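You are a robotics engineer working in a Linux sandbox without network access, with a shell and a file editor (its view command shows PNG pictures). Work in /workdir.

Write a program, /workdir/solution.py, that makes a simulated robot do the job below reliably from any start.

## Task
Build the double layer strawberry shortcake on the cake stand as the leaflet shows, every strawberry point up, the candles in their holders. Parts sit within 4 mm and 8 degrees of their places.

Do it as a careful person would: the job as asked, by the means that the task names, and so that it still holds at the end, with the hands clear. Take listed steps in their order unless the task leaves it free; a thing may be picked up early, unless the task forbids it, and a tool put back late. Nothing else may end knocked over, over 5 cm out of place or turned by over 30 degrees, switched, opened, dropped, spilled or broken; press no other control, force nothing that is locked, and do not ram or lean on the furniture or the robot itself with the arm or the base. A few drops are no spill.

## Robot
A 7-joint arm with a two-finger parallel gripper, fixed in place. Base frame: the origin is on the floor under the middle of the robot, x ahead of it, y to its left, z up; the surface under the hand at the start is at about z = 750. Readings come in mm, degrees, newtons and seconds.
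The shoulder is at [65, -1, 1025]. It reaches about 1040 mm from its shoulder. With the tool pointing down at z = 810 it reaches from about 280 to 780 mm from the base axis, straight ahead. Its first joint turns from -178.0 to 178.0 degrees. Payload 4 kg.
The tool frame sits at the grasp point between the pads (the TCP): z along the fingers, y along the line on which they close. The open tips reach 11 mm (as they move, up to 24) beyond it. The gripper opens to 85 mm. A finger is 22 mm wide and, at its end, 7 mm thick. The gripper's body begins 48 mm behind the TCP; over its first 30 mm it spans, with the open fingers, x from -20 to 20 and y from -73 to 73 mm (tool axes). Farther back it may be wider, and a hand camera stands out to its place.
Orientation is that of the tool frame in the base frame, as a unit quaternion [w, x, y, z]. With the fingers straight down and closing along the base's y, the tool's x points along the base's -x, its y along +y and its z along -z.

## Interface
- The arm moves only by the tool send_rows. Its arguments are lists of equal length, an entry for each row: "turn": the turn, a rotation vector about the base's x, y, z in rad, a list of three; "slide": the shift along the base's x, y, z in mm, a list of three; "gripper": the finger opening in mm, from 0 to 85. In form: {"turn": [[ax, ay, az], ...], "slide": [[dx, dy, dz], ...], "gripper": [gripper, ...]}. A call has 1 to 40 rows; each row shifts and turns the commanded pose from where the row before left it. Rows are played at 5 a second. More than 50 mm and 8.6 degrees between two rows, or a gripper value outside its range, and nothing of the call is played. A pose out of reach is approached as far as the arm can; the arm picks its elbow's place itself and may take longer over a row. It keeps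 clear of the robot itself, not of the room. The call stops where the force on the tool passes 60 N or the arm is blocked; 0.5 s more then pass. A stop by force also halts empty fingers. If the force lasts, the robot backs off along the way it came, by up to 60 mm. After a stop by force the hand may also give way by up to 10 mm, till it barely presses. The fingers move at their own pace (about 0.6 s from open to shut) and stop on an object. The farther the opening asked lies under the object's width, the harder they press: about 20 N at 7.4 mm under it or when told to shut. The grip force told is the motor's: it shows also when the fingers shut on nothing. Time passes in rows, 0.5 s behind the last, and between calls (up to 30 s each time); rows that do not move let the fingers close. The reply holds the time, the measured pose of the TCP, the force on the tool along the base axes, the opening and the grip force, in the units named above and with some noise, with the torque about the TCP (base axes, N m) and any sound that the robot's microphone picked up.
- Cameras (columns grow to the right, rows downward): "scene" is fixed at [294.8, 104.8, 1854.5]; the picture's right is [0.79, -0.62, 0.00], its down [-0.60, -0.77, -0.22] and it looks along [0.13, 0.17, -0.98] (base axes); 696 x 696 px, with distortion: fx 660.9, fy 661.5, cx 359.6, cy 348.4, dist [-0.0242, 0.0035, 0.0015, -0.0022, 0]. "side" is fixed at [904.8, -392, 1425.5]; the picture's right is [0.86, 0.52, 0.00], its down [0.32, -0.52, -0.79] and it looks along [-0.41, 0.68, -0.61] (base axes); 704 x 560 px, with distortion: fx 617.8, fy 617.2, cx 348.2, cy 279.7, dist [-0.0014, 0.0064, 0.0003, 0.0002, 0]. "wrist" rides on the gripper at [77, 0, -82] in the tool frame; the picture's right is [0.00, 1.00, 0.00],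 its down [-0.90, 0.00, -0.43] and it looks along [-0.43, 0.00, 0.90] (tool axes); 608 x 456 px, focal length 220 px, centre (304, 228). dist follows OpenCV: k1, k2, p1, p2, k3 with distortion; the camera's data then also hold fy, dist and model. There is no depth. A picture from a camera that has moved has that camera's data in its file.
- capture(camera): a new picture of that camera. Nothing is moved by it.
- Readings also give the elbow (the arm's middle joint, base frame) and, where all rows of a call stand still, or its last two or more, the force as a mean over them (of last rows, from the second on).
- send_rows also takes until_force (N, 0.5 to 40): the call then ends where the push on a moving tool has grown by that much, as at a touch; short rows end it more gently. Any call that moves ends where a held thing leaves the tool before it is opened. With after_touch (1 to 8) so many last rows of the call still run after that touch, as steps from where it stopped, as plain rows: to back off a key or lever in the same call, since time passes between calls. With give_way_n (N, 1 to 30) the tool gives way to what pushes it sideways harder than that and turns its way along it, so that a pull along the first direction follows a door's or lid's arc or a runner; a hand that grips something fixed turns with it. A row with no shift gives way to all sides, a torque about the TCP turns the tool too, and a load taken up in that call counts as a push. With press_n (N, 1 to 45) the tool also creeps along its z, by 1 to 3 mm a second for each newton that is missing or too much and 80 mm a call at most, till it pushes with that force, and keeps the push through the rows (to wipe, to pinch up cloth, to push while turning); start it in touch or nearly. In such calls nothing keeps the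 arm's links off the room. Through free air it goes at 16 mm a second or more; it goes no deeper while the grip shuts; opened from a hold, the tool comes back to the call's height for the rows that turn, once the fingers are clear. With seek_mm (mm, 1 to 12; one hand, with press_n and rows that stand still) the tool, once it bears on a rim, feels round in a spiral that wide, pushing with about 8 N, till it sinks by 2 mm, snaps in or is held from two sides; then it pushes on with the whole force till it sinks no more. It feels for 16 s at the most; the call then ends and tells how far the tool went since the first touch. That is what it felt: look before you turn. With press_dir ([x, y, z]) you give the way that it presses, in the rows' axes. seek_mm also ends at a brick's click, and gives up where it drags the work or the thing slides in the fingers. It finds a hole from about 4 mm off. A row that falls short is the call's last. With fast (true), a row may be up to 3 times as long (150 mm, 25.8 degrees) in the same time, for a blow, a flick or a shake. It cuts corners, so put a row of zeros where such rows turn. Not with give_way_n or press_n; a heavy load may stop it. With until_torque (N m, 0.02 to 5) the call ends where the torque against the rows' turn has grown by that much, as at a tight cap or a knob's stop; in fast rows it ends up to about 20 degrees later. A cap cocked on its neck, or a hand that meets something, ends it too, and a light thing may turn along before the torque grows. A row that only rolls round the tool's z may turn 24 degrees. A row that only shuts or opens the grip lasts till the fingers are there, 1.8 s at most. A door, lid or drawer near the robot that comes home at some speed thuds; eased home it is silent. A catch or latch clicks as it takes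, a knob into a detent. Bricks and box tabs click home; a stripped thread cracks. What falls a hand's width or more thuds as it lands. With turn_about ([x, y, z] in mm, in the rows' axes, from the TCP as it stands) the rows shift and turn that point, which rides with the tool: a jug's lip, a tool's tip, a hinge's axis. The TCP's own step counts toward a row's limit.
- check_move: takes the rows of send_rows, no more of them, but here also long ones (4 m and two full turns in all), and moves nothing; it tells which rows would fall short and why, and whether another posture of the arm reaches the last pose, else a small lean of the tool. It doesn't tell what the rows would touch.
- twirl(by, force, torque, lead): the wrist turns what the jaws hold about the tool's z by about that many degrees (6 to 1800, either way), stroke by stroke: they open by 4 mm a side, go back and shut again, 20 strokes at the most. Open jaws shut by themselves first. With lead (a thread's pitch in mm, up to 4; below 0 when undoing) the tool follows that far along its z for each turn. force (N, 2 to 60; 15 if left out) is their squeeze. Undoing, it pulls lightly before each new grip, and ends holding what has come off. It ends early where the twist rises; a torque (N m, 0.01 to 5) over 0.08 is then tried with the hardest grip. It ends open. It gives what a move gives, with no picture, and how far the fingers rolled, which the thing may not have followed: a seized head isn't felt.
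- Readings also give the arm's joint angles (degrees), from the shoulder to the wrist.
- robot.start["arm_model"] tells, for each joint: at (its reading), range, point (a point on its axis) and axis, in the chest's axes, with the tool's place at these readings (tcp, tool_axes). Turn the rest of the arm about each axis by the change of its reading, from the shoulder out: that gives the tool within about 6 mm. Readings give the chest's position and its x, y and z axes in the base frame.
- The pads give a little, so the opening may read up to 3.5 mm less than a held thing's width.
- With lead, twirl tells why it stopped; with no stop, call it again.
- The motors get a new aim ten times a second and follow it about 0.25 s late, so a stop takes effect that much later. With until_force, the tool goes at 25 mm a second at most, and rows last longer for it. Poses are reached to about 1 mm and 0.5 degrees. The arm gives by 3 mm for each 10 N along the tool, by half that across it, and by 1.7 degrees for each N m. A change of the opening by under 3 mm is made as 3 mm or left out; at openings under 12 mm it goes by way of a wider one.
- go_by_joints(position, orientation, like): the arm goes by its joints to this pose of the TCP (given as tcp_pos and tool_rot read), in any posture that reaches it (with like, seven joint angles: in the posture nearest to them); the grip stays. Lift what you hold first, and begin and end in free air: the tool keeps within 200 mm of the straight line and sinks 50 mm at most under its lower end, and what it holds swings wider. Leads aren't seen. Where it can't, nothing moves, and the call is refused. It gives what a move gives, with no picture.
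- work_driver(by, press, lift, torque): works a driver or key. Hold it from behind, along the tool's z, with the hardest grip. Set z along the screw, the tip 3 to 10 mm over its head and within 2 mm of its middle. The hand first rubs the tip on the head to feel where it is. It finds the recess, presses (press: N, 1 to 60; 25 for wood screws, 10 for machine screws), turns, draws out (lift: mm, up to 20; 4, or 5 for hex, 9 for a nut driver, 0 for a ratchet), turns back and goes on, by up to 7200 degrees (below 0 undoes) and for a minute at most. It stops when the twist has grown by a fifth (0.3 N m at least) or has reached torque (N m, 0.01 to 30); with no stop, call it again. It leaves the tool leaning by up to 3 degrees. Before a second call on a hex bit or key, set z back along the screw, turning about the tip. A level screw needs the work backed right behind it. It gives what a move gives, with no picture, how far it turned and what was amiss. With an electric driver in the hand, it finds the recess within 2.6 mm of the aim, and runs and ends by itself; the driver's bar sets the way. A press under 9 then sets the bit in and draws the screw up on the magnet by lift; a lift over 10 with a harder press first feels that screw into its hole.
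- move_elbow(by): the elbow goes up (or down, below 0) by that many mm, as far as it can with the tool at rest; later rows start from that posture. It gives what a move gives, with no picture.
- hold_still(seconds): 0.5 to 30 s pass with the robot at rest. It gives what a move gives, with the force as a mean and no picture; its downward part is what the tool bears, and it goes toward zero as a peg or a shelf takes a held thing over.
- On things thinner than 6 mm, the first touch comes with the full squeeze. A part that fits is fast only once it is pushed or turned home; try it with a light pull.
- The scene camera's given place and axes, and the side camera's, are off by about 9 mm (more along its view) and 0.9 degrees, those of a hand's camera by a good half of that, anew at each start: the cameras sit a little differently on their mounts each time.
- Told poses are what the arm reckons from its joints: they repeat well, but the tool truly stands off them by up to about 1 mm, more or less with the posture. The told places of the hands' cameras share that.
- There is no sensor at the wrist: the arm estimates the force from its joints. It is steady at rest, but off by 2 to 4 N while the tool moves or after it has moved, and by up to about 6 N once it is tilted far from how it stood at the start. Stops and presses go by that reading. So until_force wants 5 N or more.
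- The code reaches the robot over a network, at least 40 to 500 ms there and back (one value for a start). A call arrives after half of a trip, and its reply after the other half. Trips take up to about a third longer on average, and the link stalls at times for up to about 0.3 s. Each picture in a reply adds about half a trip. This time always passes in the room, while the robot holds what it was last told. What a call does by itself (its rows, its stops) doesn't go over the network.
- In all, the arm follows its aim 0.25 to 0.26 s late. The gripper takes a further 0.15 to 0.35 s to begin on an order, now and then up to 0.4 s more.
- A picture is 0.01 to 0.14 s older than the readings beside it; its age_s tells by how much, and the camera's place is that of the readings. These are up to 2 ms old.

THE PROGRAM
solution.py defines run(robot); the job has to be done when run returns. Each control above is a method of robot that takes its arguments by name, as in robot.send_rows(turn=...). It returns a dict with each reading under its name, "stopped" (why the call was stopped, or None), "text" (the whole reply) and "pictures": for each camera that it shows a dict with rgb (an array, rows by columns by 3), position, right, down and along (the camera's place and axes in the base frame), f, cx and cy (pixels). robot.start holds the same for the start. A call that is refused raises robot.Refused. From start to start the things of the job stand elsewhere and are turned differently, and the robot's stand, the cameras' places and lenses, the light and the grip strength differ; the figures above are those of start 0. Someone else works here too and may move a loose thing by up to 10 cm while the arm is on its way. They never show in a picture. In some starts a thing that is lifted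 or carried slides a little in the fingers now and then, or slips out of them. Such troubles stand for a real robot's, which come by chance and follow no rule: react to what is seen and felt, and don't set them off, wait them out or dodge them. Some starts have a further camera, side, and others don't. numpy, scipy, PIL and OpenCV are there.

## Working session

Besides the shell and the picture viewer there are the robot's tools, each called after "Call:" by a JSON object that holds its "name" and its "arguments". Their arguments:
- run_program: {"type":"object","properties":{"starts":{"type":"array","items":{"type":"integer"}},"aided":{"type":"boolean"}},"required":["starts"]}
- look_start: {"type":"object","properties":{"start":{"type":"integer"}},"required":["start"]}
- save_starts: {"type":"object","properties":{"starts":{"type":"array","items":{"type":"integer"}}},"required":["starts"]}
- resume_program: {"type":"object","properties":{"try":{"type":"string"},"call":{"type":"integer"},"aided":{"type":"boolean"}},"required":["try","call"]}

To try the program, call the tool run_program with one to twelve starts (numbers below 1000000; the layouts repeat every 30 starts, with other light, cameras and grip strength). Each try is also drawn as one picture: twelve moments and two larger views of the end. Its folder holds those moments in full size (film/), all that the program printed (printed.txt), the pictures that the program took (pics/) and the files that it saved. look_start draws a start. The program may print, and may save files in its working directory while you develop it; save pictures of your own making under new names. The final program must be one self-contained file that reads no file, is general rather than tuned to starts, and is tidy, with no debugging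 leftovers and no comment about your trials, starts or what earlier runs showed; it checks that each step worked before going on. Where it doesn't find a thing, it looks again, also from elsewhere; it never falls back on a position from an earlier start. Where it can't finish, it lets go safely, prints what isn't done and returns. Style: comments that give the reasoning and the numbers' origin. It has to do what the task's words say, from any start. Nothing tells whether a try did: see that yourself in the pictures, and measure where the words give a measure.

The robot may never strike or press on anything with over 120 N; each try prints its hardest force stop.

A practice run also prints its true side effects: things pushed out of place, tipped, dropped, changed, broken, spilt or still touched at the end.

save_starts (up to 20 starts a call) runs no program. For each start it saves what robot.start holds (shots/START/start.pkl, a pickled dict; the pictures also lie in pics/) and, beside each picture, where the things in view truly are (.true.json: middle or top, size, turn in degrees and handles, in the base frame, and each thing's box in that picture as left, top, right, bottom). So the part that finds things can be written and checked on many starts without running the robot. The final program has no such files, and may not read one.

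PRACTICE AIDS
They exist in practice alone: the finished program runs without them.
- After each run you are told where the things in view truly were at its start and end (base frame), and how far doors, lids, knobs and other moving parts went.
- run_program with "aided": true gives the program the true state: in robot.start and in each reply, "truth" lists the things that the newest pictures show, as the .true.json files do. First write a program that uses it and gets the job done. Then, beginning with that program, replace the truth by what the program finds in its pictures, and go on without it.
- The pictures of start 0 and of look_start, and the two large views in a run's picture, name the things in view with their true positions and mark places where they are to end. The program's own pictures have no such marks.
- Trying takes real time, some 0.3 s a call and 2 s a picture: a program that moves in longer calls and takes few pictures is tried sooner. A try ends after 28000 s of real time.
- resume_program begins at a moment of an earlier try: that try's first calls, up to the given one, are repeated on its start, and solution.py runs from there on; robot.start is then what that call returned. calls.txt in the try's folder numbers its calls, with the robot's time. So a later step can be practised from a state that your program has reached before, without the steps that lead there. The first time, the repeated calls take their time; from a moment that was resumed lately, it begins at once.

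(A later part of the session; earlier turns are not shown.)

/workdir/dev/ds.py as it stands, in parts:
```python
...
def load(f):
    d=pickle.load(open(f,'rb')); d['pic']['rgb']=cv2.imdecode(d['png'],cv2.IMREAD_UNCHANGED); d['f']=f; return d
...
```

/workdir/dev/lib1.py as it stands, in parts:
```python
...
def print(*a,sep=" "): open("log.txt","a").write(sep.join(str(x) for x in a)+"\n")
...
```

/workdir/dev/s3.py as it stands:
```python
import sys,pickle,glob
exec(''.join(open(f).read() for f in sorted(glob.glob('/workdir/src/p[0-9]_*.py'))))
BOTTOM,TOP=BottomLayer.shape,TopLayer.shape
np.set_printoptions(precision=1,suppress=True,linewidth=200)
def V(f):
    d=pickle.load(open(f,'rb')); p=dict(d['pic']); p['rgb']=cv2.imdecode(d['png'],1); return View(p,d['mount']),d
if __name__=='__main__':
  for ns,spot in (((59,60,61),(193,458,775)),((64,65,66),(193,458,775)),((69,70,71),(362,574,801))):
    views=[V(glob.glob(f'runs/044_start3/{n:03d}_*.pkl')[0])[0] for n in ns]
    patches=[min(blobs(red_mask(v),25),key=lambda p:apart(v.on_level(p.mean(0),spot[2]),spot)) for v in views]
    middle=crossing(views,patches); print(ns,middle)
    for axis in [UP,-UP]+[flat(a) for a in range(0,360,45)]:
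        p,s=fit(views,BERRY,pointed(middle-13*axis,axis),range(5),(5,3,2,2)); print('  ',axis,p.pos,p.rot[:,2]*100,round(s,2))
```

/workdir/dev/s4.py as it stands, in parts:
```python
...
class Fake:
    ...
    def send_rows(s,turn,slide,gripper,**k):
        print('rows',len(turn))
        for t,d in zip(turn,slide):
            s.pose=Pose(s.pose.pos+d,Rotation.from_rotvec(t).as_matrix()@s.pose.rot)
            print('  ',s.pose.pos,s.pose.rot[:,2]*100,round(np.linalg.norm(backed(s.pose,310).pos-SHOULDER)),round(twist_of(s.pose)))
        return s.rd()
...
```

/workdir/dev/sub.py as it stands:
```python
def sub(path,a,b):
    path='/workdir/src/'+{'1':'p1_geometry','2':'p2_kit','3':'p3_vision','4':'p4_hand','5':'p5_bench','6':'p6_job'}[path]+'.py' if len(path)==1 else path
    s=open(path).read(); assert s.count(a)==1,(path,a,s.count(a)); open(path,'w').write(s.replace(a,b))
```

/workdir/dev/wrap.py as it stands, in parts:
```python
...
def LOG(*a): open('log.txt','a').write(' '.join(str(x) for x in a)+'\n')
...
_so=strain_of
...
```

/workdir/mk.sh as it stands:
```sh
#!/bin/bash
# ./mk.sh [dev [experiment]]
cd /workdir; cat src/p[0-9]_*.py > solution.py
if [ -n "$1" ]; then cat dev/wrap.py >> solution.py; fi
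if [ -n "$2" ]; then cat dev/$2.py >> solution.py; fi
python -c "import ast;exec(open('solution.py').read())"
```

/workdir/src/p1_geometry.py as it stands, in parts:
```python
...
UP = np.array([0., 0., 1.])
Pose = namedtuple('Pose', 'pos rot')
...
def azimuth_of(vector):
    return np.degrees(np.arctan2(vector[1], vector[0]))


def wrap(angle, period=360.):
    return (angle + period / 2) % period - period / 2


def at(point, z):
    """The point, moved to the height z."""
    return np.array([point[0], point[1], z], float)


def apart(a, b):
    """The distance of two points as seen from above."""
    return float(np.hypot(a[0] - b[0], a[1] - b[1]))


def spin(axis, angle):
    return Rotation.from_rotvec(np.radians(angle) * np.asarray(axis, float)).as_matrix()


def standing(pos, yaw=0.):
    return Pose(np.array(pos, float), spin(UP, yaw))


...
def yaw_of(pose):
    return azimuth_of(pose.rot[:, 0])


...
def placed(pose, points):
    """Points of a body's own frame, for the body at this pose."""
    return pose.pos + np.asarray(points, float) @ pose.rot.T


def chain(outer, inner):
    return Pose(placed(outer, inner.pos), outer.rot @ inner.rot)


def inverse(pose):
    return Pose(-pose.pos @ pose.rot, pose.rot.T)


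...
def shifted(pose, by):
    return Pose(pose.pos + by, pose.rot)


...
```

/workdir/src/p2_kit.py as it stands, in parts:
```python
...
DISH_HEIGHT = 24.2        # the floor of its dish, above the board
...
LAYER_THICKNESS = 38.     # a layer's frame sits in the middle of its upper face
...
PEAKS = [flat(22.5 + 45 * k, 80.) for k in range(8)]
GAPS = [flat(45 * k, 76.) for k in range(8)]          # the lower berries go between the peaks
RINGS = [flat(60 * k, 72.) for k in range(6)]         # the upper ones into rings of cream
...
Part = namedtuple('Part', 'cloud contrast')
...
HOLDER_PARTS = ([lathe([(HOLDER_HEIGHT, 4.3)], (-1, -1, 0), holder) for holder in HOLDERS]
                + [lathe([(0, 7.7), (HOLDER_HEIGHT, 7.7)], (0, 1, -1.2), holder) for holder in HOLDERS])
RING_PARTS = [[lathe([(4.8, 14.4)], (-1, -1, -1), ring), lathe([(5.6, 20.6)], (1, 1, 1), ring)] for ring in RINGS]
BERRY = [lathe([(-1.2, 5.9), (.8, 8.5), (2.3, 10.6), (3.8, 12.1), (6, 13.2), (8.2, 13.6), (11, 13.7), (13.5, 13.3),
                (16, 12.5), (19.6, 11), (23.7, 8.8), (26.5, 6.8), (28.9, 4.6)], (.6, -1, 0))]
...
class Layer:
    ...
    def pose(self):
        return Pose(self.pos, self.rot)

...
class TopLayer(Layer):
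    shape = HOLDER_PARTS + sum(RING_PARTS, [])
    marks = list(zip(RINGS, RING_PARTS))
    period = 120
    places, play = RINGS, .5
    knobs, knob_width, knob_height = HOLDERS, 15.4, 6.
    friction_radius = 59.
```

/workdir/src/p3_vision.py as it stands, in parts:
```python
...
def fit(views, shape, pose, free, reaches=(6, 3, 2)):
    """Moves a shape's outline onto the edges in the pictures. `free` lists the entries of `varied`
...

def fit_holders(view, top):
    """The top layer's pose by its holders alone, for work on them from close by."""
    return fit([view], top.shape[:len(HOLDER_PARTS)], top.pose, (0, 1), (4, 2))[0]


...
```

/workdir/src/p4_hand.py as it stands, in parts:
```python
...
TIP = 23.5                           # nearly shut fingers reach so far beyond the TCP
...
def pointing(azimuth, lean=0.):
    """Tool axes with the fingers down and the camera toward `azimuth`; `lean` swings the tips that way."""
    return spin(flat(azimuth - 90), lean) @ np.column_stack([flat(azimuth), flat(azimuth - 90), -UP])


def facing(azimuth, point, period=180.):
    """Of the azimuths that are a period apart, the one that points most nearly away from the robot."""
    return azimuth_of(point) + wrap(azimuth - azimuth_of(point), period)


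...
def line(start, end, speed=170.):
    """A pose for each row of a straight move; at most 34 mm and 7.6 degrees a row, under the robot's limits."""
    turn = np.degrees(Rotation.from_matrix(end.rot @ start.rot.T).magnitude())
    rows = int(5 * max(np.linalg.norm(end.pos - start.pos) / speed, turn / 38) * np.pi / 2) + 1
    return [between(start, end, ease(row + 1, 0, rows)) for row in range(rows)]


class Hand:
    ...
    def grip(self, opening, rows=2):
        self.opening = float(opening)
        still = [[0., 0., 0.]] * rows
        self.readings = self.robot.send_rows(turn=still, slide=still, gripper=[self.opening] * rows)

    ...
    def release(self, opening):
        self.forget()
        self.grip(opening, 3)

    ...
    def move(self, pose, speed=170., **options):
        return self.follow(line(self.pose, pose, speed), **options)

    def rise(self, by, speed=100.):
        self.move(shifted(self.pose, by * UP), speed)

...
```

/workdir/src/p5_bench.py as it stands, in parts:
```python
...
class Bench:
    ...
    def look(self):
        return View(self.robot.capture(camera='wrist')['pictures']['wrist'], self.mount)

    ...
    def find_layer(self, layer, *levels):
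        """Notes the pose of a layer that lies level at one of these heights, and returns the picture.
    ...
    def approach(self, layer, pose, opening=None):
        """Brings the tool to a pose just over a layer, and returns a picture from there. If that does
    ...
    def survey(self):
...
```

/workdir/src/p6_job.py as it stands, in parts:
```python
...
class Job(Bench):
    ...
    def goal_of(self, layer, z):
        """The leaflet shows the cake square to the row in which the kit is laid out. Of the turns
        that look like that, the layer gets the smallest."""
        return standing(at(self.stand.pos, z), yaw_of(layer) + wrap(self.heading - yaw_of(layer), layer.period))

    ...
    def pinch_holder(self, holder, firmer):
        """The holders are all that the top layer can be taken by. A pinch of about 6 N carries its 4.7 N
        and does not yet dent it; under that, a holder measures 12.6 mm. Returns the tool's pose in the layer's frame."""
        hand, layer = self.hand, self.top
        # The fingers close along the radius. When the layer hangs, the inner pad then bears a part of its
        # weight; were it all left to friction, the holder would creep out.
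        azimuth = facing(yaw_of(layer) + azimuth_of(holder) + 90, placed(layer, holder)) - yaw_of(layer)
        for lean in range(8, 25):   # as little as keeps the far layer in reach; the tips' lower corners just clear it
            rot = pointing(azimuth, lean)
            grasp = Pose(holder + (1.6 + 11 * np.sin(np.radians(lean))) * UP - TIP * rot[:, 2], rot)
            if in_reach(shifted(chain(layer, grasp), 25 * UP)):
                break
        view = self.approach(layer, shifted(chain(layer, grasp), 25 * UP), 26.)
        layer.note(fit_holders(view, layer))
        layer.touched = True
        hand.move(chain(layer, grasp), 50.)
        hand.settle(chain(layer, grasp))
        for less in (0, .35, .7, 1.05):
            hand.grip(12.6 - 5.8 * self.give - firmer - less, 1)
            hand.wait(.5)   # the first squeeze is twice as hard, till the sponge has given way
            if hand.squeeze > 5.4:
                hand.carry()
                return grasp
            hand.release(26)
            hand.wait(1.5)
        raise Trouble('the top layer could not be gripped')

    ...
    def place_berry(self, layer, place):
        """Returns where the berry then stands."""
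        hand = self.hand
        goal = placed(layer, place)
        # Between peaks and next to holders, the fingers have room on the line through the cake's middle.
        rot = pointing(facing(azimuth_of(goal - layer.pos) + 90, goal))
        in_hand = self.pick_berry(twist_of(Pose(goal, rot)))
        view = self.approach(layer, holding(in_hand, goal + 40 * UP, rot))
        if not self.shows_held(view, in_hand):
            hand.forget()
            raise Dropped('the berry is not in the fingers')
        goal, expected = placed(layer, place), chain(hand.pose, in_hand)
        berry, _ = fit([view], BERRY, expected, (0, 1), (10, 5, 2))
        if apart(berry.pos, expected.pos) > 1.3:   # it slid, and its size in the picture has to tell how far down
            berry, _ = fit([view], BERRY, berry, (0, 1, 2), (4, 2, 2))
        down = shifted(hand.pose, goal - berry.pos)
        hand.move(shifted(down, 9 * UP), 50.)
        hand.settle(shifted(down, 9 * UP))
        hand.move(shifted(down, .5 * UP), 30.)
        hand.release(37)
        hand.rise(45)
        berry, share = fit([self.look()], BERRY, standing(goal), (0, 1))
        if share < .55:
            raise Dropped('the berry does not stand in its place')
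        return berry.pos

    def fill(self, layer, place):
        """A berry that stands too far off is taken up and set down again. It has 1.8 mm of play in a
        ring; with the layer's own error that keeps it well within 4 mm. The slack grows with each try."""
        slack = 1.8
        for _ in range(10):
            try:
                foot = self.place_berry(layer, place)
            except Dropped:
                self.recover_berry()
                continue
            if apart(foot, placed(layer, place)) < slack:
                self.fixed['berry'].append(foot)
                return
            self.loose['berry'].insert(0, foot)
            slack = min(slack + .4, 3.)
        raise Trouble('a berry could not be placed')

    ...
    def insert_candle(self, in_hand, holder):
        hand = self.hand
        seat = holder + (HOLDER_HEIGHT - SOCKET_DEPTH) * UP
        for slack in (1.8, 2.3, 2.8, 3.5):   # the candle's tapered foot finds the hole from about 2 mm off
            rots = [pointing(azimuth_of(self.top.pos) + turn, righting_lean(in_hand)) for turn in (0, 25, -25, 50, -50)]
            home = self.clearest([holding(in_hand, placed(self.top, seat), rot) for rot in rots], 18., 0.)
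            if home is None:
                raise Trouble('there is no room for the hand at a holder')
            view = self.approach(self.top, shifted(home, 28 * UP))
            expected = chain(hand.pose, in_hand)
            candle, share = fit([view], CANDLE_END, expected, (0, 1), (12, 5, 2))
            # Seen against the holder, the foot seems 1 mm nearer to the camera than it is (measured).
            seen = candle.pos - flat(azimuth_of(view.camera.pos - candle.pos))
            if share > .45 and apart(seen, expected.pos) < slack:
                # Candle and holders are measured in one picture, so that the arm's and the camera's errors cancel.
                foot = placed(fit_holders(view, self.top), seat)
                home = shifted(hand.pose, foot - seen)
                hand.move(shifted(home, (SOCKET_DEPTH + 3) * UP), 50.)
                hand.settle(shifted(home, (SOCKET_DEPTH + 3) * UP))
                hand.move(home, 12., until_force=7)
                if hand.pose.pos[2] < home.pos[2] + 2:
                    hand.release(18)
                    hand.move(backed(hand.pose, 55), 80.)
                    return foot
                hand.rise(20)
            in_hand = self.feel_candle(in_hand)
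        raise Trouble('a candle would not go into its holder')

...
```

```bash
cd /workdir && for r in runs/075_*; do echo "$(basename $r) $(grep -E 'grip pinch_holder' $r/log.txt | sed -E 's/.*grip pinch_holder //; s/ Fz.*//' | tr '\n' '|') $(grep 'strain Top' $r/log.txt | awk '{print $3}' | tr '\n' ' ') $(grep -E 'STOP carry' $r/log.txt | cut -c1-120)"; done; sed -n '/> place_top/,/> place_candle/p' runs/075_start43/log.txt | cut -c1-190 | grep -v -E "grip take_berry|strain_of|pick_berry|lead|^> (fill|place_berry)" | head -70
```

```text
075_start100 10.4 -> 14.5/10.5|-1 -> 13.2/7.9| 0.0 0.0  
075_start152 10.0 -> 14.9/11.3|-1 -> 13.3/8.7| 0.0 0.0  
075_start154 11.4 -> 13.9/17.3|-1 -> 12.8/8.3| 0.8 1.0 0.8  
075_start155 11.1 -> 14.1/12.2|-1 -> 12.8/7.6| 0.0 0.0 0.0  
075_start157 10.9 -> 14.4/12.7|-1 -> 13.3/8.6| 0.0 0.0 0.0  
075_start158 11.6 -> 12.8/10.0|-1 -> 12.4/7.0| 0.1 0.1 0.1  
075_start162 11.2 -> 14.3/11.3|-1 -> 13.3/7.9| 0.0 0.0  
075_start164 10.6 -> 14.3/12.3|-1 -> 13.2/9.1| 0.0 0.0  
075_start167 11.3 -> 14.0/15.2|-1 -> 12.3/16.7| 1.3 0.9  
075_start30 11.6 -> 14.5/17.5|-1 -> 12.9/10.5| 0.1 0.2 0.1  
075_start40   
075_start43 11.6 -> 14.4/15.5|-1 -> 12.9/8.6| 2.4 2.2 2.4  
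> place_top c206 t428
> pinch_holder c206 t428
#42 c208 t435 pinch_holder [778.8, 205.0, 880.1] w26.2/0.0 F [-0.8, 1.6, -0.3]
    fit approach TOP [766.7 181.  828. ] moved [0.1 0.2 0. ] yaw -35.0 tilt 0.0 share 0.63 | vs truth [-0.3 -0.   0. ] tilt 0 yaw -35.0
    fit fit_holders TOP [766.5 181.1 828. ] moved [-0.1  0.3  0. ] yaw -35.0 tilt 0.0 share 0.78 | vs truth [-0.5  0.1  0. ] tilt 0 yaw -35.0
  grip pinch_holder 11.6 -> 14.4/15.5 Fz 0.0
  grip pinch_holder -1 -> 12.9/8.6 Fz -0.5
  grip carry_top 26.0 -> 25.5/0.1 Fz -1.3
  grip carry_top -1 -> 25.5/0.1 Fz -1.3
#43 c221 t470 find_layer [434.2, 338.7, 1006.1] w85.1/0.1 F [1.0, 1.4, -1.7]
    fit find_layer TOP [486.2 378.1 894.8] moved [-0.2 -1.2  0. ] yaw -43.6 tilt 0.0 share 0.57 | vs truth [ 0.2  0.1 -0.2] tilt 0 yaw -44.0
    strain TopLayer 2.4
    fit centre TOP [486.2 377.9 894.8] moved [-0.  -0.2  0. ] yaw -43.6 tilt 0.0 share 0.79 | vs truth [ 0.2 -0.1 -0.2] tilt 0 yaw -44.0
> nudge c221 t470 [  7.8 -25.7   0. ] [-2.9 -1.9  0. ]
  = nudge [483.3 376.1 894.8] yaw -45.1 axis [  0.   0. 100.] [([486.0, 378.0, 883.0], -44.0, 0)]
#44 c228 t490 find_layer [434.5, 338.6, 1005.6] w85.1/0.0 F [1.0, 1.1, -1.6]
    fit find_layer TOP [482.9 375.2 894.8] moved [-0.4 -0.8  0. ] yaw -45.6 tilt 0.0 share 0.78 | vs truth [-0.1  0.2 -0.2] tilt 0 yaw -46.0
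    strain TopLayer 2.2
    fit centre TOP [482.8 375.2 894.8] moved [-0.1 -0.   0. ] yaw -45.6 tilt 0.0 share 0.76 | vs truth [-0.2  0.2 -0.2] tilt 0 yaw -46.0
> nudge c228 t490 [  6.9 -26.    0. ] [0.6 0.8 0. ]
  = nudge [483.4 376.1 894.8] yaw -45.2 axis [  0.   0. 100.] [([483.0, 375.0, 883.0], -46.0, 0)]
#45 c235 t510 find_layer [434.7, 338.5, 1005.5] w84.7/0.1 F [0.7, 0.4, -2.4]
    fit find_layer TOP [484.1 376.7 894.8] moved [0.7 0.6 0. ] yaw -45.0 tilt 0.0 share 0.78 | vs truth [ 0.1  0.7 -0.2] tilt 0 yaw -45.0
    strain TopLayer 2.4
    fit centre TOP [484.1 376.7 894.8] moved [0. 0. 0.] yaw -45.0 tilt 0.0 share 0.80 | vs truth [ 0.1  0.7 -0.2] tilt 0 yaw -45.0
#47 c246 t534 place_berry [535.5, 326.4, 966.4] w27.7/0.0 F [0.0, 0.5, -1.3]
#48 c247 t534 place_berry [535.5, 326.4, 966.4] w27.7/0.0 F [0.0, 0.5, -1.3]
    fit approach TOP [483.4 376.5 894.8] moved [-0.8 -0.2  0. ] yaw -45.2 tilt 0.0 share 0.58 | vs truth [-0.6  0.5 -0.2] tilt 0 yaw -45.0
    fit place_berry BERRY [535.2 326.2 935. ] moved [ 0.3  0.5 -0. ] yaw 34.3 tilt 0.5 share 0.56 | vs truth [ -0.8   3.4 110. ] tilt 0
#49 c250 t540 place_berry [535.0, 325.7, 935.0] w27.7/0.1 F [0.8, 1.6, -0.6]
#50 c252 t542 place_berry [535.3, 325.2, 927.2] w27.4/0.2 F [0.1, 1.7, 1.3]
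  grip place_berry 37.0 -> 37.2/0.0 Fz 0.7
#51 c255 t546 place_berry [534.9, 325.5, 972.6] w37.2/0.1 F [0.0, 0.6, -1.8]
    fit place_berry BERRY [534.4 324.2 894.8] moved [-0.2 -1.2  0. ] yaw 0.0 tilt 0.0 share 0.77 | vs truth [-1.6  1.2 69.8] tilt 0
  = error 1.24
#53 c263 t563 place_berry [552.7, 394.8, 965.6] w28.1/1.4 F [1.0, 0.3, -2.0]
    fit approach TOP [483.4 375.9 894.8] moved [-0.7 -0.8  0. ] yaw -45.2 tilt 0.0 share 0.64 | vs truth [-0.6 -0.1 -0.2] tilt 0 yaw -45.0
    fit place_berry BERRY [552.7 393.8 934.6] moved [-0.  -0.9  0. ] yaw 28.7 tilt 0.3 share 0.63 | vs truth [-0.2 -0.2 -0.4] tilt 0
  grip place_berry 37.0 -> 36.9/0.1 Fz -0.2
#54 c268 t572 place_berry [553.0, 395.7, 971.4] w36.9/0.0 F [-0.2, 1.3, -0.8]
    fit place_berry BERRY [553.1 392.9 894.8] moved [ 0.2 -1.8  0. ] yaw 0.0 tilt 0.0 share 0.75 | vs truth [ 0.1 -2.1 -2.2] tilt 7
  = error 1.85
#56 c282 t592 place_berry [552.7, 394.7, 965.6] w28.1/0.7 F [0.1, 0.5, -1.6]
    fit approach TOP [483.8 376.1 894.8] moved [-0.4 -0.6  0. ] yaw -45.1 tilt 0.0 share 0.61 | vs truth [-0.2 -0.9 -0.2] tilt 0 yaw -45.0
    fit place_berry BERRY [552.2 394.5 934.7] moved [-0.7 -0.4  0. ] yaw -0.0 tilt 0.0 share 0.31 | vs truth [ 0.2 -1.5 -1.3] tilt 2
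  grip place_berry 37.0 -> 36.9/0.0 Fz -0.5
#57 c287 t601 place_berry [553.1, 394.9, 971.4] w36.9/0.1 F [0.0, 0.5, -0.3]
    fit place_berry BERRY [553.8 392.7 894.8] moved [ 0.9 -2.   0. ] yaw 0.0 tilt 0.0 share 0.70 | vs truth [ 0.8 -2.3 -2.2] tilt 9
  = error 2.22
#59 c304 t625 place_berry [553.5, 394.7, 965.8] w28.1/1.5 F [0.1, 1.7, -2.4]
    fit approach TOP [484.  376.1 894.8] moved [-0.1 -0.6  0. ] yaw -45.1 tilt 0.0 share 0.60 | vs truth [ 0.  -0.9 -0.2] tilt 0 yaw -45.0
    fit place_berry BERRY [553.8 392.5 934.8] moved [ 0.5 -1.8  0. ] yaw 0.6 tilt 0.3 share 0.45 | vs truth [ 0.7 -3.4 -2.2] tilt 8
    fit place_berry BERRY [552.2 398.7 940.9] moved [-1.6  6.2  6.1] yaw 0.6 tilt 0.3 share 0.71 | vs truth [-0.8  2.8  3.9] tilt 8
  grip place_berry 37.0 -> 38.0/1.4 Fz 0.6
#60 c312 t638 place_berry [554.0, 390.8, 965.1] w37.6/0.0 F [-0.7, 0.6, -3.0]
    fit place_berry BERRY [554.2 392.9 894.8] moved [ 1.3 -1.8  0. ] yaw 0.0 tilt 0.0 share 0.85 | vs truth [ 0.2 -1.1 -1.2] tilt 0
  = error 2.21
#62 c329 t673 place_berry [501.1, 445.7, 966.6] w27.4/1.7 F [0.0, 0.1, -0.6]
    fit approach TOP [485.4 376.8 894.8] moved [1.3 0.1 0. ] yaw -45.2 tilt 0.0 share 0.52 | vs truth [ 0.4 -0.2 -0.2] tilt 0 yaw -45.0
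    fit place_berry BERRY [501.1 445.8 934.6] moved [-0.1  0.3  0. ] yaw 39.7 tilt 0.2 share 0.73 | vs truth [ 0.1 -0.3 -0.4] tilt 0
  grip place_berry 37.0 -> 36.9/0.1 Fz 0.4
#63 c336 t684 place_berry [501.9, 445.4, 972.2] w36.9/0.0 F [0.2, 0.4, -2.3]
    fit place_berry BERRY [501.1 446.6 894.8] moved [-1.  1.  0.] yaw 0.0 tilt 0.0 share 0.85 | vs truth [-0.9  0.6 -1.2] tilt 2
  = error 1.39
#65 c347 t706 place_berry [433.5, 427.3, 965.8] w27.4/1.0 F [0.4, 0.3, -1.9]
    fit approach TOP [485.5 376.9 894.8] moved [1.3 0.2 0. ] yaw -44.8 tilt 0.0 share 0.51 | vs truth [ 0.5 -0.1 -0.2] tilt 0 yaw -45.0
    fit place_berry BERRY [433.1 426.8 934.8] moved [ 0.4 -0.1 -0. ] yaw 32.3 tilt 0.9 share 0.57 | vs truth [ 0.2 -0.  -0.2] tilt 1
  grip place_berry 37.0 -> 37.2/0.0 Fz 0.3
#66 c355 t719 place_berry [433.2, 428.3, 971.0] w37.2/0.0 F [0.5, 1.8, -2.1]
    fit place_berry BERRY [432.7 427.5 894.8] moved [-0.2  0.2  0. ] yaw 0.0 tilt 0.0 share 0.85 | vs truth [-1.3 -0.5 -1.2] tilt 1
```

```bash
cd /workdir && cat > dev/ub.py <<'E'
import re,sys
for r in sys.argv[1:]:
    log=open(r+'/log.txt').read()
    m=re.findall(r'grip place_berry 37.*\n#.*\n    fit place_berry BERRY \[(.*?)\] moved \[(.*?)\] .*?share (\S+) \| vs truth \[(.*?)\] tilt (\d+)',log)
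    f=lambda x:(lambda v:f'{(v[0]**2+v[1]**2)**.5:.1f}')([float(a) for a in x.split()])
    print(r[5:],' '.join(('^' if float(p.split()[2])>860 else '')+f(mv)+(f'/{t}' if int(t)>1 and abs(float(v.split()[2]))<20 else '') for p,mv,s,v,t in m))
E
python dev/ub.py runs/075_* runs/070_*; grep -h -B3 RAISE runs/075_start{100,155,167}/log.txt | cut -c1-170
```

```text
075_start100 0.7 0.2 0.1 0.3 0.7 0.0 0.5 0.1 ^0.6 ^0.3 ^0.6 ^0.1 ^0.6 ^0.4
075_start152 0.6 0.1 0.4 1.3 0.6 1.0 1.0 0.5 ^1.0 ^1.1/3 ^1.2 ^1.3 ^1.9 ^0.5 ^1.1
075_start154 1.4 0.8 0.3 0.5 1.1 0.3 0.9 0.6 ^1.1 ^1.2/3 ^1.0 ^1.6/3 ^0.6/3 ^0.6/2
075_start155 1.0 0.3 0.7 1.1 0.6 0.7 1.3 0.9 ^0.6 ^0.3 ^1.2/2 ^1.0 ^0.4 ^0.2
075_start157 1.1 1.0 1.6 0.5 0.4 1.2 0.4 0.6 ^0.6 ^1.0 ^1.2 ^1.6 ^2.2/2 ^0.1 ^1.1
075_start158 0.7 0.4 0.5 0.1 0.4 0.2 1.0 0.1 ^0.3 ^0.6 ^0.4 ^0.2 ^1.3/3 ^1.1
075_start162 0.4 0.3 0.0 0.4 0.8 1.0 0.5 0.6 ^0.7 ^0.3 ^0.9 ^0.8 ^0.5 ^1.3
075_start164 0.4 0.3 0.4 1.0 1.6 0.4 0.6 0.4 ^1.0 ^0.9 ^0.7 ^1.8 ^0.1 ^1.6 ^0.6
075_start167 1.0 0.8 0.1 1.1 0.1 0.8 0.4 0.6 ^1.4 ^1.5/7 ^1.3 ^0.9 ^0.9/5 ^1.8/3 ^0.7
075_start30 0.2 0.3 0.8 0.6 0.7 0.2 1.5 0.8 ^0.7 ^0.7 ^1.0 ^1.1 ^1.0 ^0.5
075_start40 0.4 1.5 3.2/10 7.4/32 1.1 0.9
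075_start43 0.4 0.4 0.6 0.7 0.4 0.9 0.8 0.8 ^1.2 ^1.8/7 ^2.2/9 ^2.2 ^1.4/2 ^0.3 ^1.2/9 ^0.8/7
070_start100 0.4 0.9 0.5 0.5 1.1 0.7 2.6 0.6 0.9
070_start104 0.7 0.9 0.0 0.1 1.4 0.4 1.9 0.5 0.6 ^0.9 ^1.0 ^1.6 ^1.1 ^0.1 ^0.8
070_start107 0.0 0.6 0.9 0.3 0.6 0.9 0.6 0.9 ^0.1 ^0.5 ^1.5 ^1.2 ^1.1 ^1.3
070_start30 0.6 1.0 0.8 0.4 0.5 0.6 0.8 0.2 ^1.3 ^1.1 ^0.9 ^1.3 ^1.1/2 ^1.0
070_start40 0.9 0.5 0.2 0.2 0.6 0.4 0.3 1.0 ^1.3 ^0.3 ^0.6 ^1.0 ^0.7 ^0.7
070_start43 0.7 0.3 0.4 0.4 0.7 0.8 1.1 0.3 ^0.5 ^0.1 ^1.1 ^1.2 ^1.3 ^1.5/2
070_start45 0.7 0.3 0.9 1.1 0.4 0.4 0.6 0.4 ^0.5 ^1.0/2 ^0.9/2 ^0.6/4 ^1.1 ^0.7/2
070_start48 0.6 0.7 0.6 0.8 0.9 0.4 0.4 0.8 ^0.5 ^0.4 ^0.4 ^0.9 ^1.3 ^1.1
070_start75 1.0 0.7 0.2 1.2 0.6 0.9 0.4 0.6 ^0.2 ^0.4 ^1.5 ^0.5 ^1.6/3 ^0.8
070_start79 0.9 0.5 0.8 1.0 0.5 0.6 0.6 0.6 ^0.9 ^0.4 ^0.8 ^0.7 ^0.8 ^1.4
070_start91 0.2 0.6 0.4 1.2 1.8 0.7 1.2 0.4 ^1.2 ^0.9 ^0.5 ^2.1 ^0.6 ^1.1 ^0.8
070_start96 0.3 0.2 0.9 0.5 0.4 0.5 0.4 1.1 ^0.8 ^0.2 ^0.2 ^1.2 ^0.6 ^0.4
> place_berry c297 t585
#55 c299 t590 pick_berry [608.1, 121.5, 853.0] w40.3/0.1 F [1.2, -1.4, 1.2]
    fit pick_berry BERRY [610.2 123.7 762. ] moved [2.  1.7 0. ] yaw 0.0 tilt 0.0 share 0.14 | vs truth [-48.8  53.7   0. ] tilt 0
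  RAISE place_berry Dropped('the berry is no longer where it was')
--
  grip take_berry 24.6 -> 25.3/0.1 Fz 0.8
  grip take_berry -1 -> 25.3/0.1 Fz 0.9
  grip take_berry 33.4 -> 33.2/0.1 Fz 0.9
  RAISE place_berry Dropped('there was no berry between the fingers')
--
> place_berry c340 t747
#64 c342 t755 pick_berry [648.4, 81.6, 852.5] w40.3/0.1 F [1.2, -1.0, 0.3]
    fit pick_berry BERRY [649.6  85.2 761.8] moved [0.8 3.6 0. ] yaw 0.0 tilt 0.0 share 0.22 | vs truth [58.6 28.2 -0.2] tilt 0
  RAISE place_berry Dropped('the berry is no longer where it was')
```

```bash
cd /workdir && cat > dev/ub2.py <<'E'
exec(open('/workdir/dev/s3.py').read().split("if __name__")[0])
import re
N=lambda s:np.array([float(a) for a in s.split()])
rows=[]
for r in sys.argv[1:]:
    log=open(r+'/log.txt').read()
    for m in re.finditer(r'#(\d+) .* place_berry \[(.*?)\].*\n    fit approach \w+ \[(.*?)\] moved \[(.*?)\].*\n    lead.*\n    fit place_berry BERRY \[(.*?)\] moved \[(.*?)\].*vs truth \[(.*?)\] tilt (\d+)\n(?:#.*\n)*  grip place_berry 37.*\n#(\d+) .* place_berry \[(.*?)\].*\n    fit place_berry BERRY \[(.*?)\] moved \[(.*?)\] .*?share (\S+) \| vs truth \[(.*?)\] tilt (\d+)',log):
        n,tcp,ap,apm,hb,hm,hv,ht,n2,tcp2,pb,pm,sh,pv,pt=m.groups()
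        d=pickle.load(open(glob.glob(f'{r}/{int(n2):03d}_*.pkl')[0],'rb')); w,x,y,z=d['state']['tool_rot']; R=Rotation.from_quat([x,y,z,w]).as_matrix()
        goal=N(pb)-N(pm); up=goal[2]>860
        if abs(N(pv)[2])>20 or abs(N(hv)[2])>20: continue
        true=N(pb)-N(pv); T=[t for t in d['truth'] if ('top' if up else 'bottom') in t['name']]
        if not T: continue
        T=T[0]; ring=min([np.array(T['centre'])+spin(UP,T['yaw'])@p for p in (RINGS if up else GAPS)],key=lambda p:apart(p,goal))
        f=lambda v:(at(v,0)@R)[:2]
        rows.append((up,int(pt),*f(N(hv)),*f(N(hm)),*f(goal-ring),*f(true-goal),*f(N(pm)),*f(N(apm)),*f(true-ring)))
A=np.array(rows,float); np.set_printoptions(precision=2)
print('            heldfit-truth | heldfit-expected | goal-ring | true-goal | placedfit-goal | approach moved | true-ring')
for name,k in (('lower',A[:,0]==0),('upper',A[:,0]==1),('perched',(A[:,0]==1)&(A[:,1]>1))):
    print(name,k.sum(),'\n mean',A[k,2:].mean(0),'\n std ',A[k,2:].std(0))
E
python dev/ub2.py runs/075_* runs/070_* runs/06[5-7]_*
```

```text
            heldfit-truth | heldfit-expected | goal-ring | true-goal | placedfit-goal | approach moved | true-ring
lower 423 
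 mean [-0.1   0.11 -0.04  0.07 -0.05 -0.03  0.08 -0.11 -0.26 -0.04 -0.11  0.49  0.03 -0.14] 
 std  [0.63 0.58 0.38 0.48 0.71 0.68 0.73 0.67 0.62 0.49 0.95 0.9  0.76 0.67]
upper 275 
 mean [-0.15  0.13 -0.11  0.08 -0.25  0.16  0.23 -0.06 -0.76 -0.12 -0.03  0.13 -0.02  0.1 ] 
 std  [0.64 0.59 0.36 0.47 0.88 0.89 0.77 0.76 0.54 0.47 0.4  0.63 0.87 0.78]
perched 55 
 mean [-0.32  0.   -0.14  0.01 -0.43  0.08  0.31  0.19 -1.09 -0.06  0.03  0.38 -0.12  0.27] 
 std  [0.73 0.66 0.38 0.5  0.93 1.11 1.04 1.04 0.64 0.63 0.54 0.85 1.09 1.06]
```

```bash
cd /workdir && cat > dev/ub3.py <<'E'
exec(open('/workdir/dev/s3.py').read().split("if __name__")[0])
import re
from multiprocessing import Pool
N=lambda s:np.array([float(a) for a in s.split()])
def one(r):
    rows=[]
    log=open(r+'/log.txt').read()
    for m in re.finditer(r'#(\d+) .* place_berry \[(.*?)\].*\n    fit approach \w+ \[(.*?)\] moved \[(.*?)\].*\n    lead.*\n    fit place_berry BERRY \[(.*?)\] moved \[(.*?)\].*vs truth \[(.*?)\] tilt (\d+)\n(?:#.*\n)*  grip place_berry 37.*\n#(\d+) .* place_berry \[(.*?)\].*\n    fit place_berry BERRY \[(.*?)\] moved \[(.*?)\] .*?share (\S+) \| vs truth \[(.*?)\] tilt (\d+)',log):
        n,tcp,ap,apm,hb,hm,hv,ht,n2,tcp2,pb,pm,sh,pv,pt=m.groups()
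        goal=N(pb)-N(pm); up=goal[2]>860
        if not up or abs(N(hv)[2])>20 or abs(N(pv)[2])>20 or int(ht)>1: continue
        v,d=V(glob.glob(f'{r}/{int(n):03d}_*.pkl')[0]); w,x,y,z=d['state']['tool_rot']; R=Rotation.from_quat([x,y,z,w]).as_matrix()
        shape=[Part(p.cloud-RINGS[0],p.contrast) for p in RING_PARTS[0]]
        p,s=fit([v],shape,standing(goal),(0,1),(4,2))
        true=N(pb)-N(pv); T=[t for t in d['truth'] if 'top' in t['name']][0]
        ring=min([np.array(T['centre'])+spin(UP,T['yaw'])@p for p in RINGS],key=lambda p:apart(p,goal))
        f=lambda v:(at(v,0)@R)[:2]
        rows.append((int(pt),s,*f(p.pos-goal),*f(N(apm)),*f(true-ring),*f(N(hm)),*f(N(pm))))
    return rows
with Pool(8) as P: A=np.array(sum(P.map(one,sys.argv[1:]),[]),float)
np.save('/tmp/ub3.npy',A); np.set_printoptions(precision=2)
print('share | ringfit-goal | approach moved | true-ring | heldfit-expected | placed-goal')
for name,k in (('flat',A[:,0]<=1),('2-3',(A[:,0]>1)&(A[:,0]<4)),('4+',A[:,0]>3)):
    print(name,k.sum(),'\n mean',A[k,1:].mean(0),'\n std ',A[k,1:].std(0))
for ax in (0,1):
    X=np.c_[A[:,[2+ax,4+ax,8+ax]],np.ones(len(A))]; y=A[:,6+ax]; c=np.linalg.lstsq(X,y,rcond=None)[0]; print('axis',ax,c,y.std(),(y-X@c).std())
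d=np.linalg.norm(A[:,2:4]-A[:,2:4].mean(0),axis=1)
for lo,hi in ((0,.4),(.4,.7),(.7,1),(1,1.4),(1.4,9)):
    k=(d>=lo)&(d<hi); print(lo,hi,k.sum(),(A[k,0]>1).mean().round(2),(A[k,0]>3).mean().round(2))
E
python dev/ub3.py runs/075_* runs/073_* runs/070_* runs/06[5-7]_*
```

```text
share | ringfit-goal | approach moved | true-ring | heldfit-expected | placed-goal
flat 251 
 mean [ 0.46 -0.18  0.06 -0.07  0.08  0.02  0.05 -0.11  0.08 -0.67 -0.14] 
 std  [0.07 0.57 0.43 0.35 0.51 0.77 0.66 0.35 0.46 0.49 0.42]
2-3 41 
 mean [ 0.45 -0.24  0.28  0.13  0.44 -0.12 -0.   -0.13 -0.09 -0.97 -0.18] 
 std  [0.07 0.8  0.84 0.5  0.79 1.05 0.91 0.34 0.54 0.56 0.54]
4+ 25 
 mean [ 0.46 -0.38  0.69 -0.03  0.42  0.3   0.47 -0.26  0.2  -1.24  0.04] 
 std  [0.04 1.39 1.36 0.52 0.88 0.73 1.15 0.43 0.41 0.71 0.65]
axis 0 [ 0.32 -0.62 -0.42  0.01] 0.8131859704885892 0.7566268247300098
axis 1 [0.08 0.06 0.01 0.06] 0.7567121803887147 0.7532079062237231
0 0.4 74 0.12 0.03
0.4 0.7 94 0.06 0.0
0.7 1 69 0.12 0.01
1 1.4 50 0.36 0.12
1.4 9 30 0.83 0.53
```

```bash
cd /workdir && grep -B42 -A22 RAISE runs/075_start155/log.txt | grep -v "grip take_berry" | cut -c1-170;  grep -B42 RAISE runs/075_start155/log.txt | grep "grip take" | cut -c18-40 | tr '\n' ' '
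```

```text
    fit pick_berry BERRY [591.3 147.5 762.3] moved [-0.1 -0.4  0. ] yaw 0.0 tilt 0.0 share 0.92 | vs truth [0.3 0.5 0.3] tilt 0
#57 c308 t652 place_berry [487.9, 430.7, 966.3] w27.3/0.5 F [1.2, -0.9, 0.1]
    fit approach TOP [539.2 379.9 895.1] moved [0.5 0.5 0. ] yaw -44.6 tilt 0.0 share 0.47 | vs truth [-0.8  0.9  0.1] tilt 0 yaw -45.0
    lead 10.6 off 0.7
    fit place_berry BERRY [487.5 430.7 935.3] moved [-0.3  0.   0. ] yaw 27.3 tilt 0.3 share 0.75 | vs truth [-0.4  0.7  0.3] tilt 0
  grip place_berry 37.0 -> 37.2/0.2 Fz 0.2
#58 c316 t665 place_berry [487.6, 430.1, 972.2] w37.2/0.1 F [1.2, -2.6, -1.2]
    fit place_berry BERRY [486.9 430.5 895.1] moved [-1.  0.  0.] yaw 0.0 tilt 0.0 share 0.82 | vs truth [-1.1  0.5 -0.9] tilt 0
  = error 1.03
> fill c316 t665
> place_berry c316 t665
#59 c318 t671 pick_berry [696.4, 49.8, 853.1] w40.0/0.2 F [0.8, -0.5, -2.2]
    fit pick_berry BERRY [696.1  48.7 762.3] moved [-0.2 -0.2  0. ] yaw 0.0 tilt 0.0 share 0.95 | vs truth [0.1 0.7 0.3] tilt 0
  RAISE place_berry Dropped('there was no berry between the fingers')
> recover_berry c350 t717
#60 c351 t717 find_stray [696.6, 48.6, 853.2] w33.2/0.0 F [-0.4, -0.4, -0.8]
> inspect c351 t717
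#61 c353 t722 inspect [540.6, 153.5, 846.7] w60.1/0.1 F [0.0, -2.5, 0.8]
#62 c355 t725 inspect [638.7, 50.8, 846.3] w60.1/0.1 F [-0.6, -1.0, -0.4]
#63 c357 t729 inspect [558.7, -65.9, 847.0] w60.1/0.0 F [-0.6, -0.3, -1.3]
  = inspect [643.2  51.  762.7] yaw -0.0 axis [ 3.3  2.2 99.9] [([644.0, 50.0, 777.0], 154.0, 0)]
> place_berry c357 t729
#64 c359 t734 pick_berry [643.9, 51.1, 853.5] w40.0/0.1 F [0.4, -0.9, -1.4]
    fit pick_berry BERRY [643.6  51.1 762.7] moved [-0.  -0.2  0. ] yaw 0.0 tilt 0.0 share 0.93 | vs truth [-0.4  1.1  0.7] tilt 0
#65 c365 t747 place_berry [468.9, 361.3, 966.2] w27.5/1.6 F [0.3, -1.3, -1.0]
    fit approach TOP [540.1 379.7 895.1] moved [-1.6  0.3  0. ] yaw -44.8 tilt 0.0 share 0.40 | vs truth [0.1 0.7 0.1] tilt 0 yaw -45.0
    lead 8.6 off 1.5
    fit place_berry BERRY [469.1 360.7 934.9] moved [ 0.  -0.5  0. ] yaw 32.4 tilt 0.5 share 0.78 | vs truth [0.1 0.7 0.9] tilt 0
  grip place_berry 37.0 -> 37.2/0.1 Fz -0.8
#66 c373 t760 place_berry [469.1, 362.3, 972.5] w37.2/0.1 F [-0.2, 0.0, -2.5]
    fit place_berry BERRY [469.  360.7 895.1] moved [-0.3 -0.2  0. ] yaw 0.0 tilt 0.0 share 0.87 | vs truth [-0.  -0.3 -0.9] tilt 0
  = error 0.34
> fill c373 t760
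> place_berry c373 t760
 27.3 -> 27.3/0.8 Fz 2.  -1 -> 27.3/1.0 Fz 2.3  27.3 -> 27.3/0.0 Fz 0.  -1 -> 27.3/0.0 Fz 0.9  33.4 -> 33.2/0.1 Fz 0.  27.1 -> 27.3/0.0 Fz 0.  -1 -> 27.3/0.1 Fz 0.8  33.4 -> 33.2/0.0 Fz 0.  26.9 -> 27.3/0.1 Fz 0.  -1 -> 27.3/0.0 Fz 0.8  33.4 -> 33.2/0.1 Fz 0.  26.6 -> 27.3/0.0 Fz 0.  -1 -> 27.3/0.0 Fz 0.9  33.4 -> 33.2/0.0 Fz 0.  26.3 -> 26.0/0.1 Fz 0.  -1 -> 26.0/0.0 Fz 0.9  33.4 -> 33.2/0.1 Fz 0.  25.9 -> 26.0/0.1 Fz 0.  -1 -> 26.0/0.1 Fz 0.8  33.4 -> 33.2/0.0 Fz 0.  25.5 -> 25.3/0.1 Fz 0.  -1 -> 25.3/0.0 Fz 0.8  33.4 -> 33.2/0.1 Fz 0.  25.1 -> 25.3/0.0 Fz 0.  -1 -> 25.3/0.0 Fz 0.9  33.4 -> 33.2/0.0 Fz 0.  24.6 -> 25.3/0.1 Fz 0.  -1 -> 25.3/0.1 Fz 0.9  33.4 -> 33.2/0.1 Fz 0. 
```

```bash
cd /workdir && python - <<'E'
exec(open('dev/sub.py').read())
sub('3','''def fit_holders(view, top):
    """The top layer's pose by its holders alone, for work on them from close by."""
    return fit([view], top.shape[:len(HOLDER_PARTS)], top.pose, (0, 1), (4, 2))[0]
''','''def fit_near(view, layer, spot=np.zeros(3)):
    """A layer's pose for close work at a spot of it, by the parts there alone: a ring, or the holders round its middle."""
    parts = [part for part in layer.shape if apart(part.cloud.mean(axis=0), spot) < 28]
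    return fit([view], parts, layer.pose, (0, 1), (4, 2))[0] if parts else layer.pose
''')
sub('6','layer.note(fit_holders(view, layer))','layer.note(fit_near(view, layer))')
sub('6','placed(fit_holders(view, self.top), seat)','placed(fit_near(view, self.top), seat)')
sub('2',"    places, play = RINGS, .5","    places, play = [ring + UP for ring in RINGS], .5   # a berry sits 1 mm high in its ring")
sub('6','''        goal, expected = placed(layer, place), chain(hand.pose, in_hand)
        berry, _ = fit([view], BERRY, expected, (0, 1), (10, 5, 2))
        if apart(berry.pos, expected.pos) > 1.3:   # it slid, and its size in the picture has to tell how far down
            berry, _ = fit([view], BERRY, berry, (0, 1, 2), (4, 2, 2))
''','''        # A ring leaves about 1.2 mm of play. It is measured in one picture with the berry, so that errors cancel.
        goal, expected = placed(fit_near(view, layer, place), place), chain(hand.pose, in_hand)
        berry, _ = fit([view], BERRY, expected, (0, 1), (10, 5, 2))
        if apart(berry.pos, expected.pos) > 1.3:   # it may have slid down, and then its size in the picture tells how far
            berry = min(berry, fit([view], BERRY, berry, (0, 1, 2), (4, 2, 2))[0], key=lambda pose: pose.pos[2])
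''')
sub('6','''        """A berry that stands too far off is taken up and set down again. It has 1.8 mm of play in a
        ring; with the layer's own error that keeps it well within 4 mm. The slack grows with each try."""
        slack = 1.8
''','''        """A berry that stands 2 mm off is taken up and set down again; with the layer's own error
        that keeps it well within 4 mm. The slack grows with each try."""
        slack = 2.
''')
E
cat > dev/g15.py <<'E'

def experiment(robot):
    job=Job(robot); hand=job.hand; job.survey(); layer=job.bottom
    z=job.board+DISH_HEIGHT+LAYER_THICKNESS; goal=job.goal_of(layer,z)
    lead = azimuth_of(goal.pos - layer.pos) - (yaw_of(layer) + yaw_of(goal)) / 2
    peak = min(PEAKS, key=lambda peak: abs(wrap(azimuth_of(peak) - lead)))
    azimuth = facing(yaw_of(layer) + azimuth_of(peak)+RADIAL, placed(layer, peak))
    grasp = Pose(peak + (TIP + 2.3) * UP, pointing(azimuth - yaw_of(layer)))
    job.approach(layer, shifted(chain(layer, grasp), 50 * UP), 40.)
    start, end = chain(layer, grasp), chain(goal, grasp)
    layer.touched = True
    hand.move(start, 60.)
    for opening in (25.5, 19): hand.grip(opening, 8)
    t0=hand.readings['time']
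    def note():
        r=f" t{hand.readings['time']-t0:.0f} {hand.width}/{hand.squeeze}"+('STOP' if hand.readings['stopped'] else '')
        job.look(); T=[t for t in robot.truth if 'bottom' in t['name']]; L=chain(hand.pose,inverse(grasp))
        if T: r+=f" [z{T[0]['centre'][2]:.0f} ti{T[0]['tilt']} y{wrap(T[0]['yaw']-yaw_of(L),45):.0f}]"
        return r
    o=note()
    raised = max(start.pos[2], end.pos[2]) + 8
    a,b=Pose(at(start.pos, raised), start.rot),Pose(at(end.pos, raised), end.rot)
    def play(poses):
        steps=list(zip([hand.pose]+poses,poses))
        hand.readings=robot.r.send_rows(turn=[Rotation.from_matrix(b.rot @ a.rot.T).as_rotvec().tolist() for a, b in steps],slide=[(b.pos - a.pos).tolist() for a, b in steps], gripper=[hand.opening] * len(steps))
    play(line(start,a,20.)); o+=note()
    way=line(a,b,22.)
    for k in range(0,len(way),13):
        play(way[k:k+13]); o+=note()
    play(line(hand.pose,shifted(end,UP),20.)); o+=note()
    hand.release(40); hand.rise(45)
    left = chain(hand.pose, inverse(grasp)); layer.note(standing(at(left.pos, z), yaw_of(left)))
    view=job.find_layer(layer,z)
    LOG('trial',o,f'sq {100*(3-np.trace(_so(view,layer))):.1f} off',layer.pos-goal.pos,round(yaw_of(layer)-yaw_of(goal),1))
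RADIAL=0
E
./mk.sh dev g15
```

```text
(no output)
```

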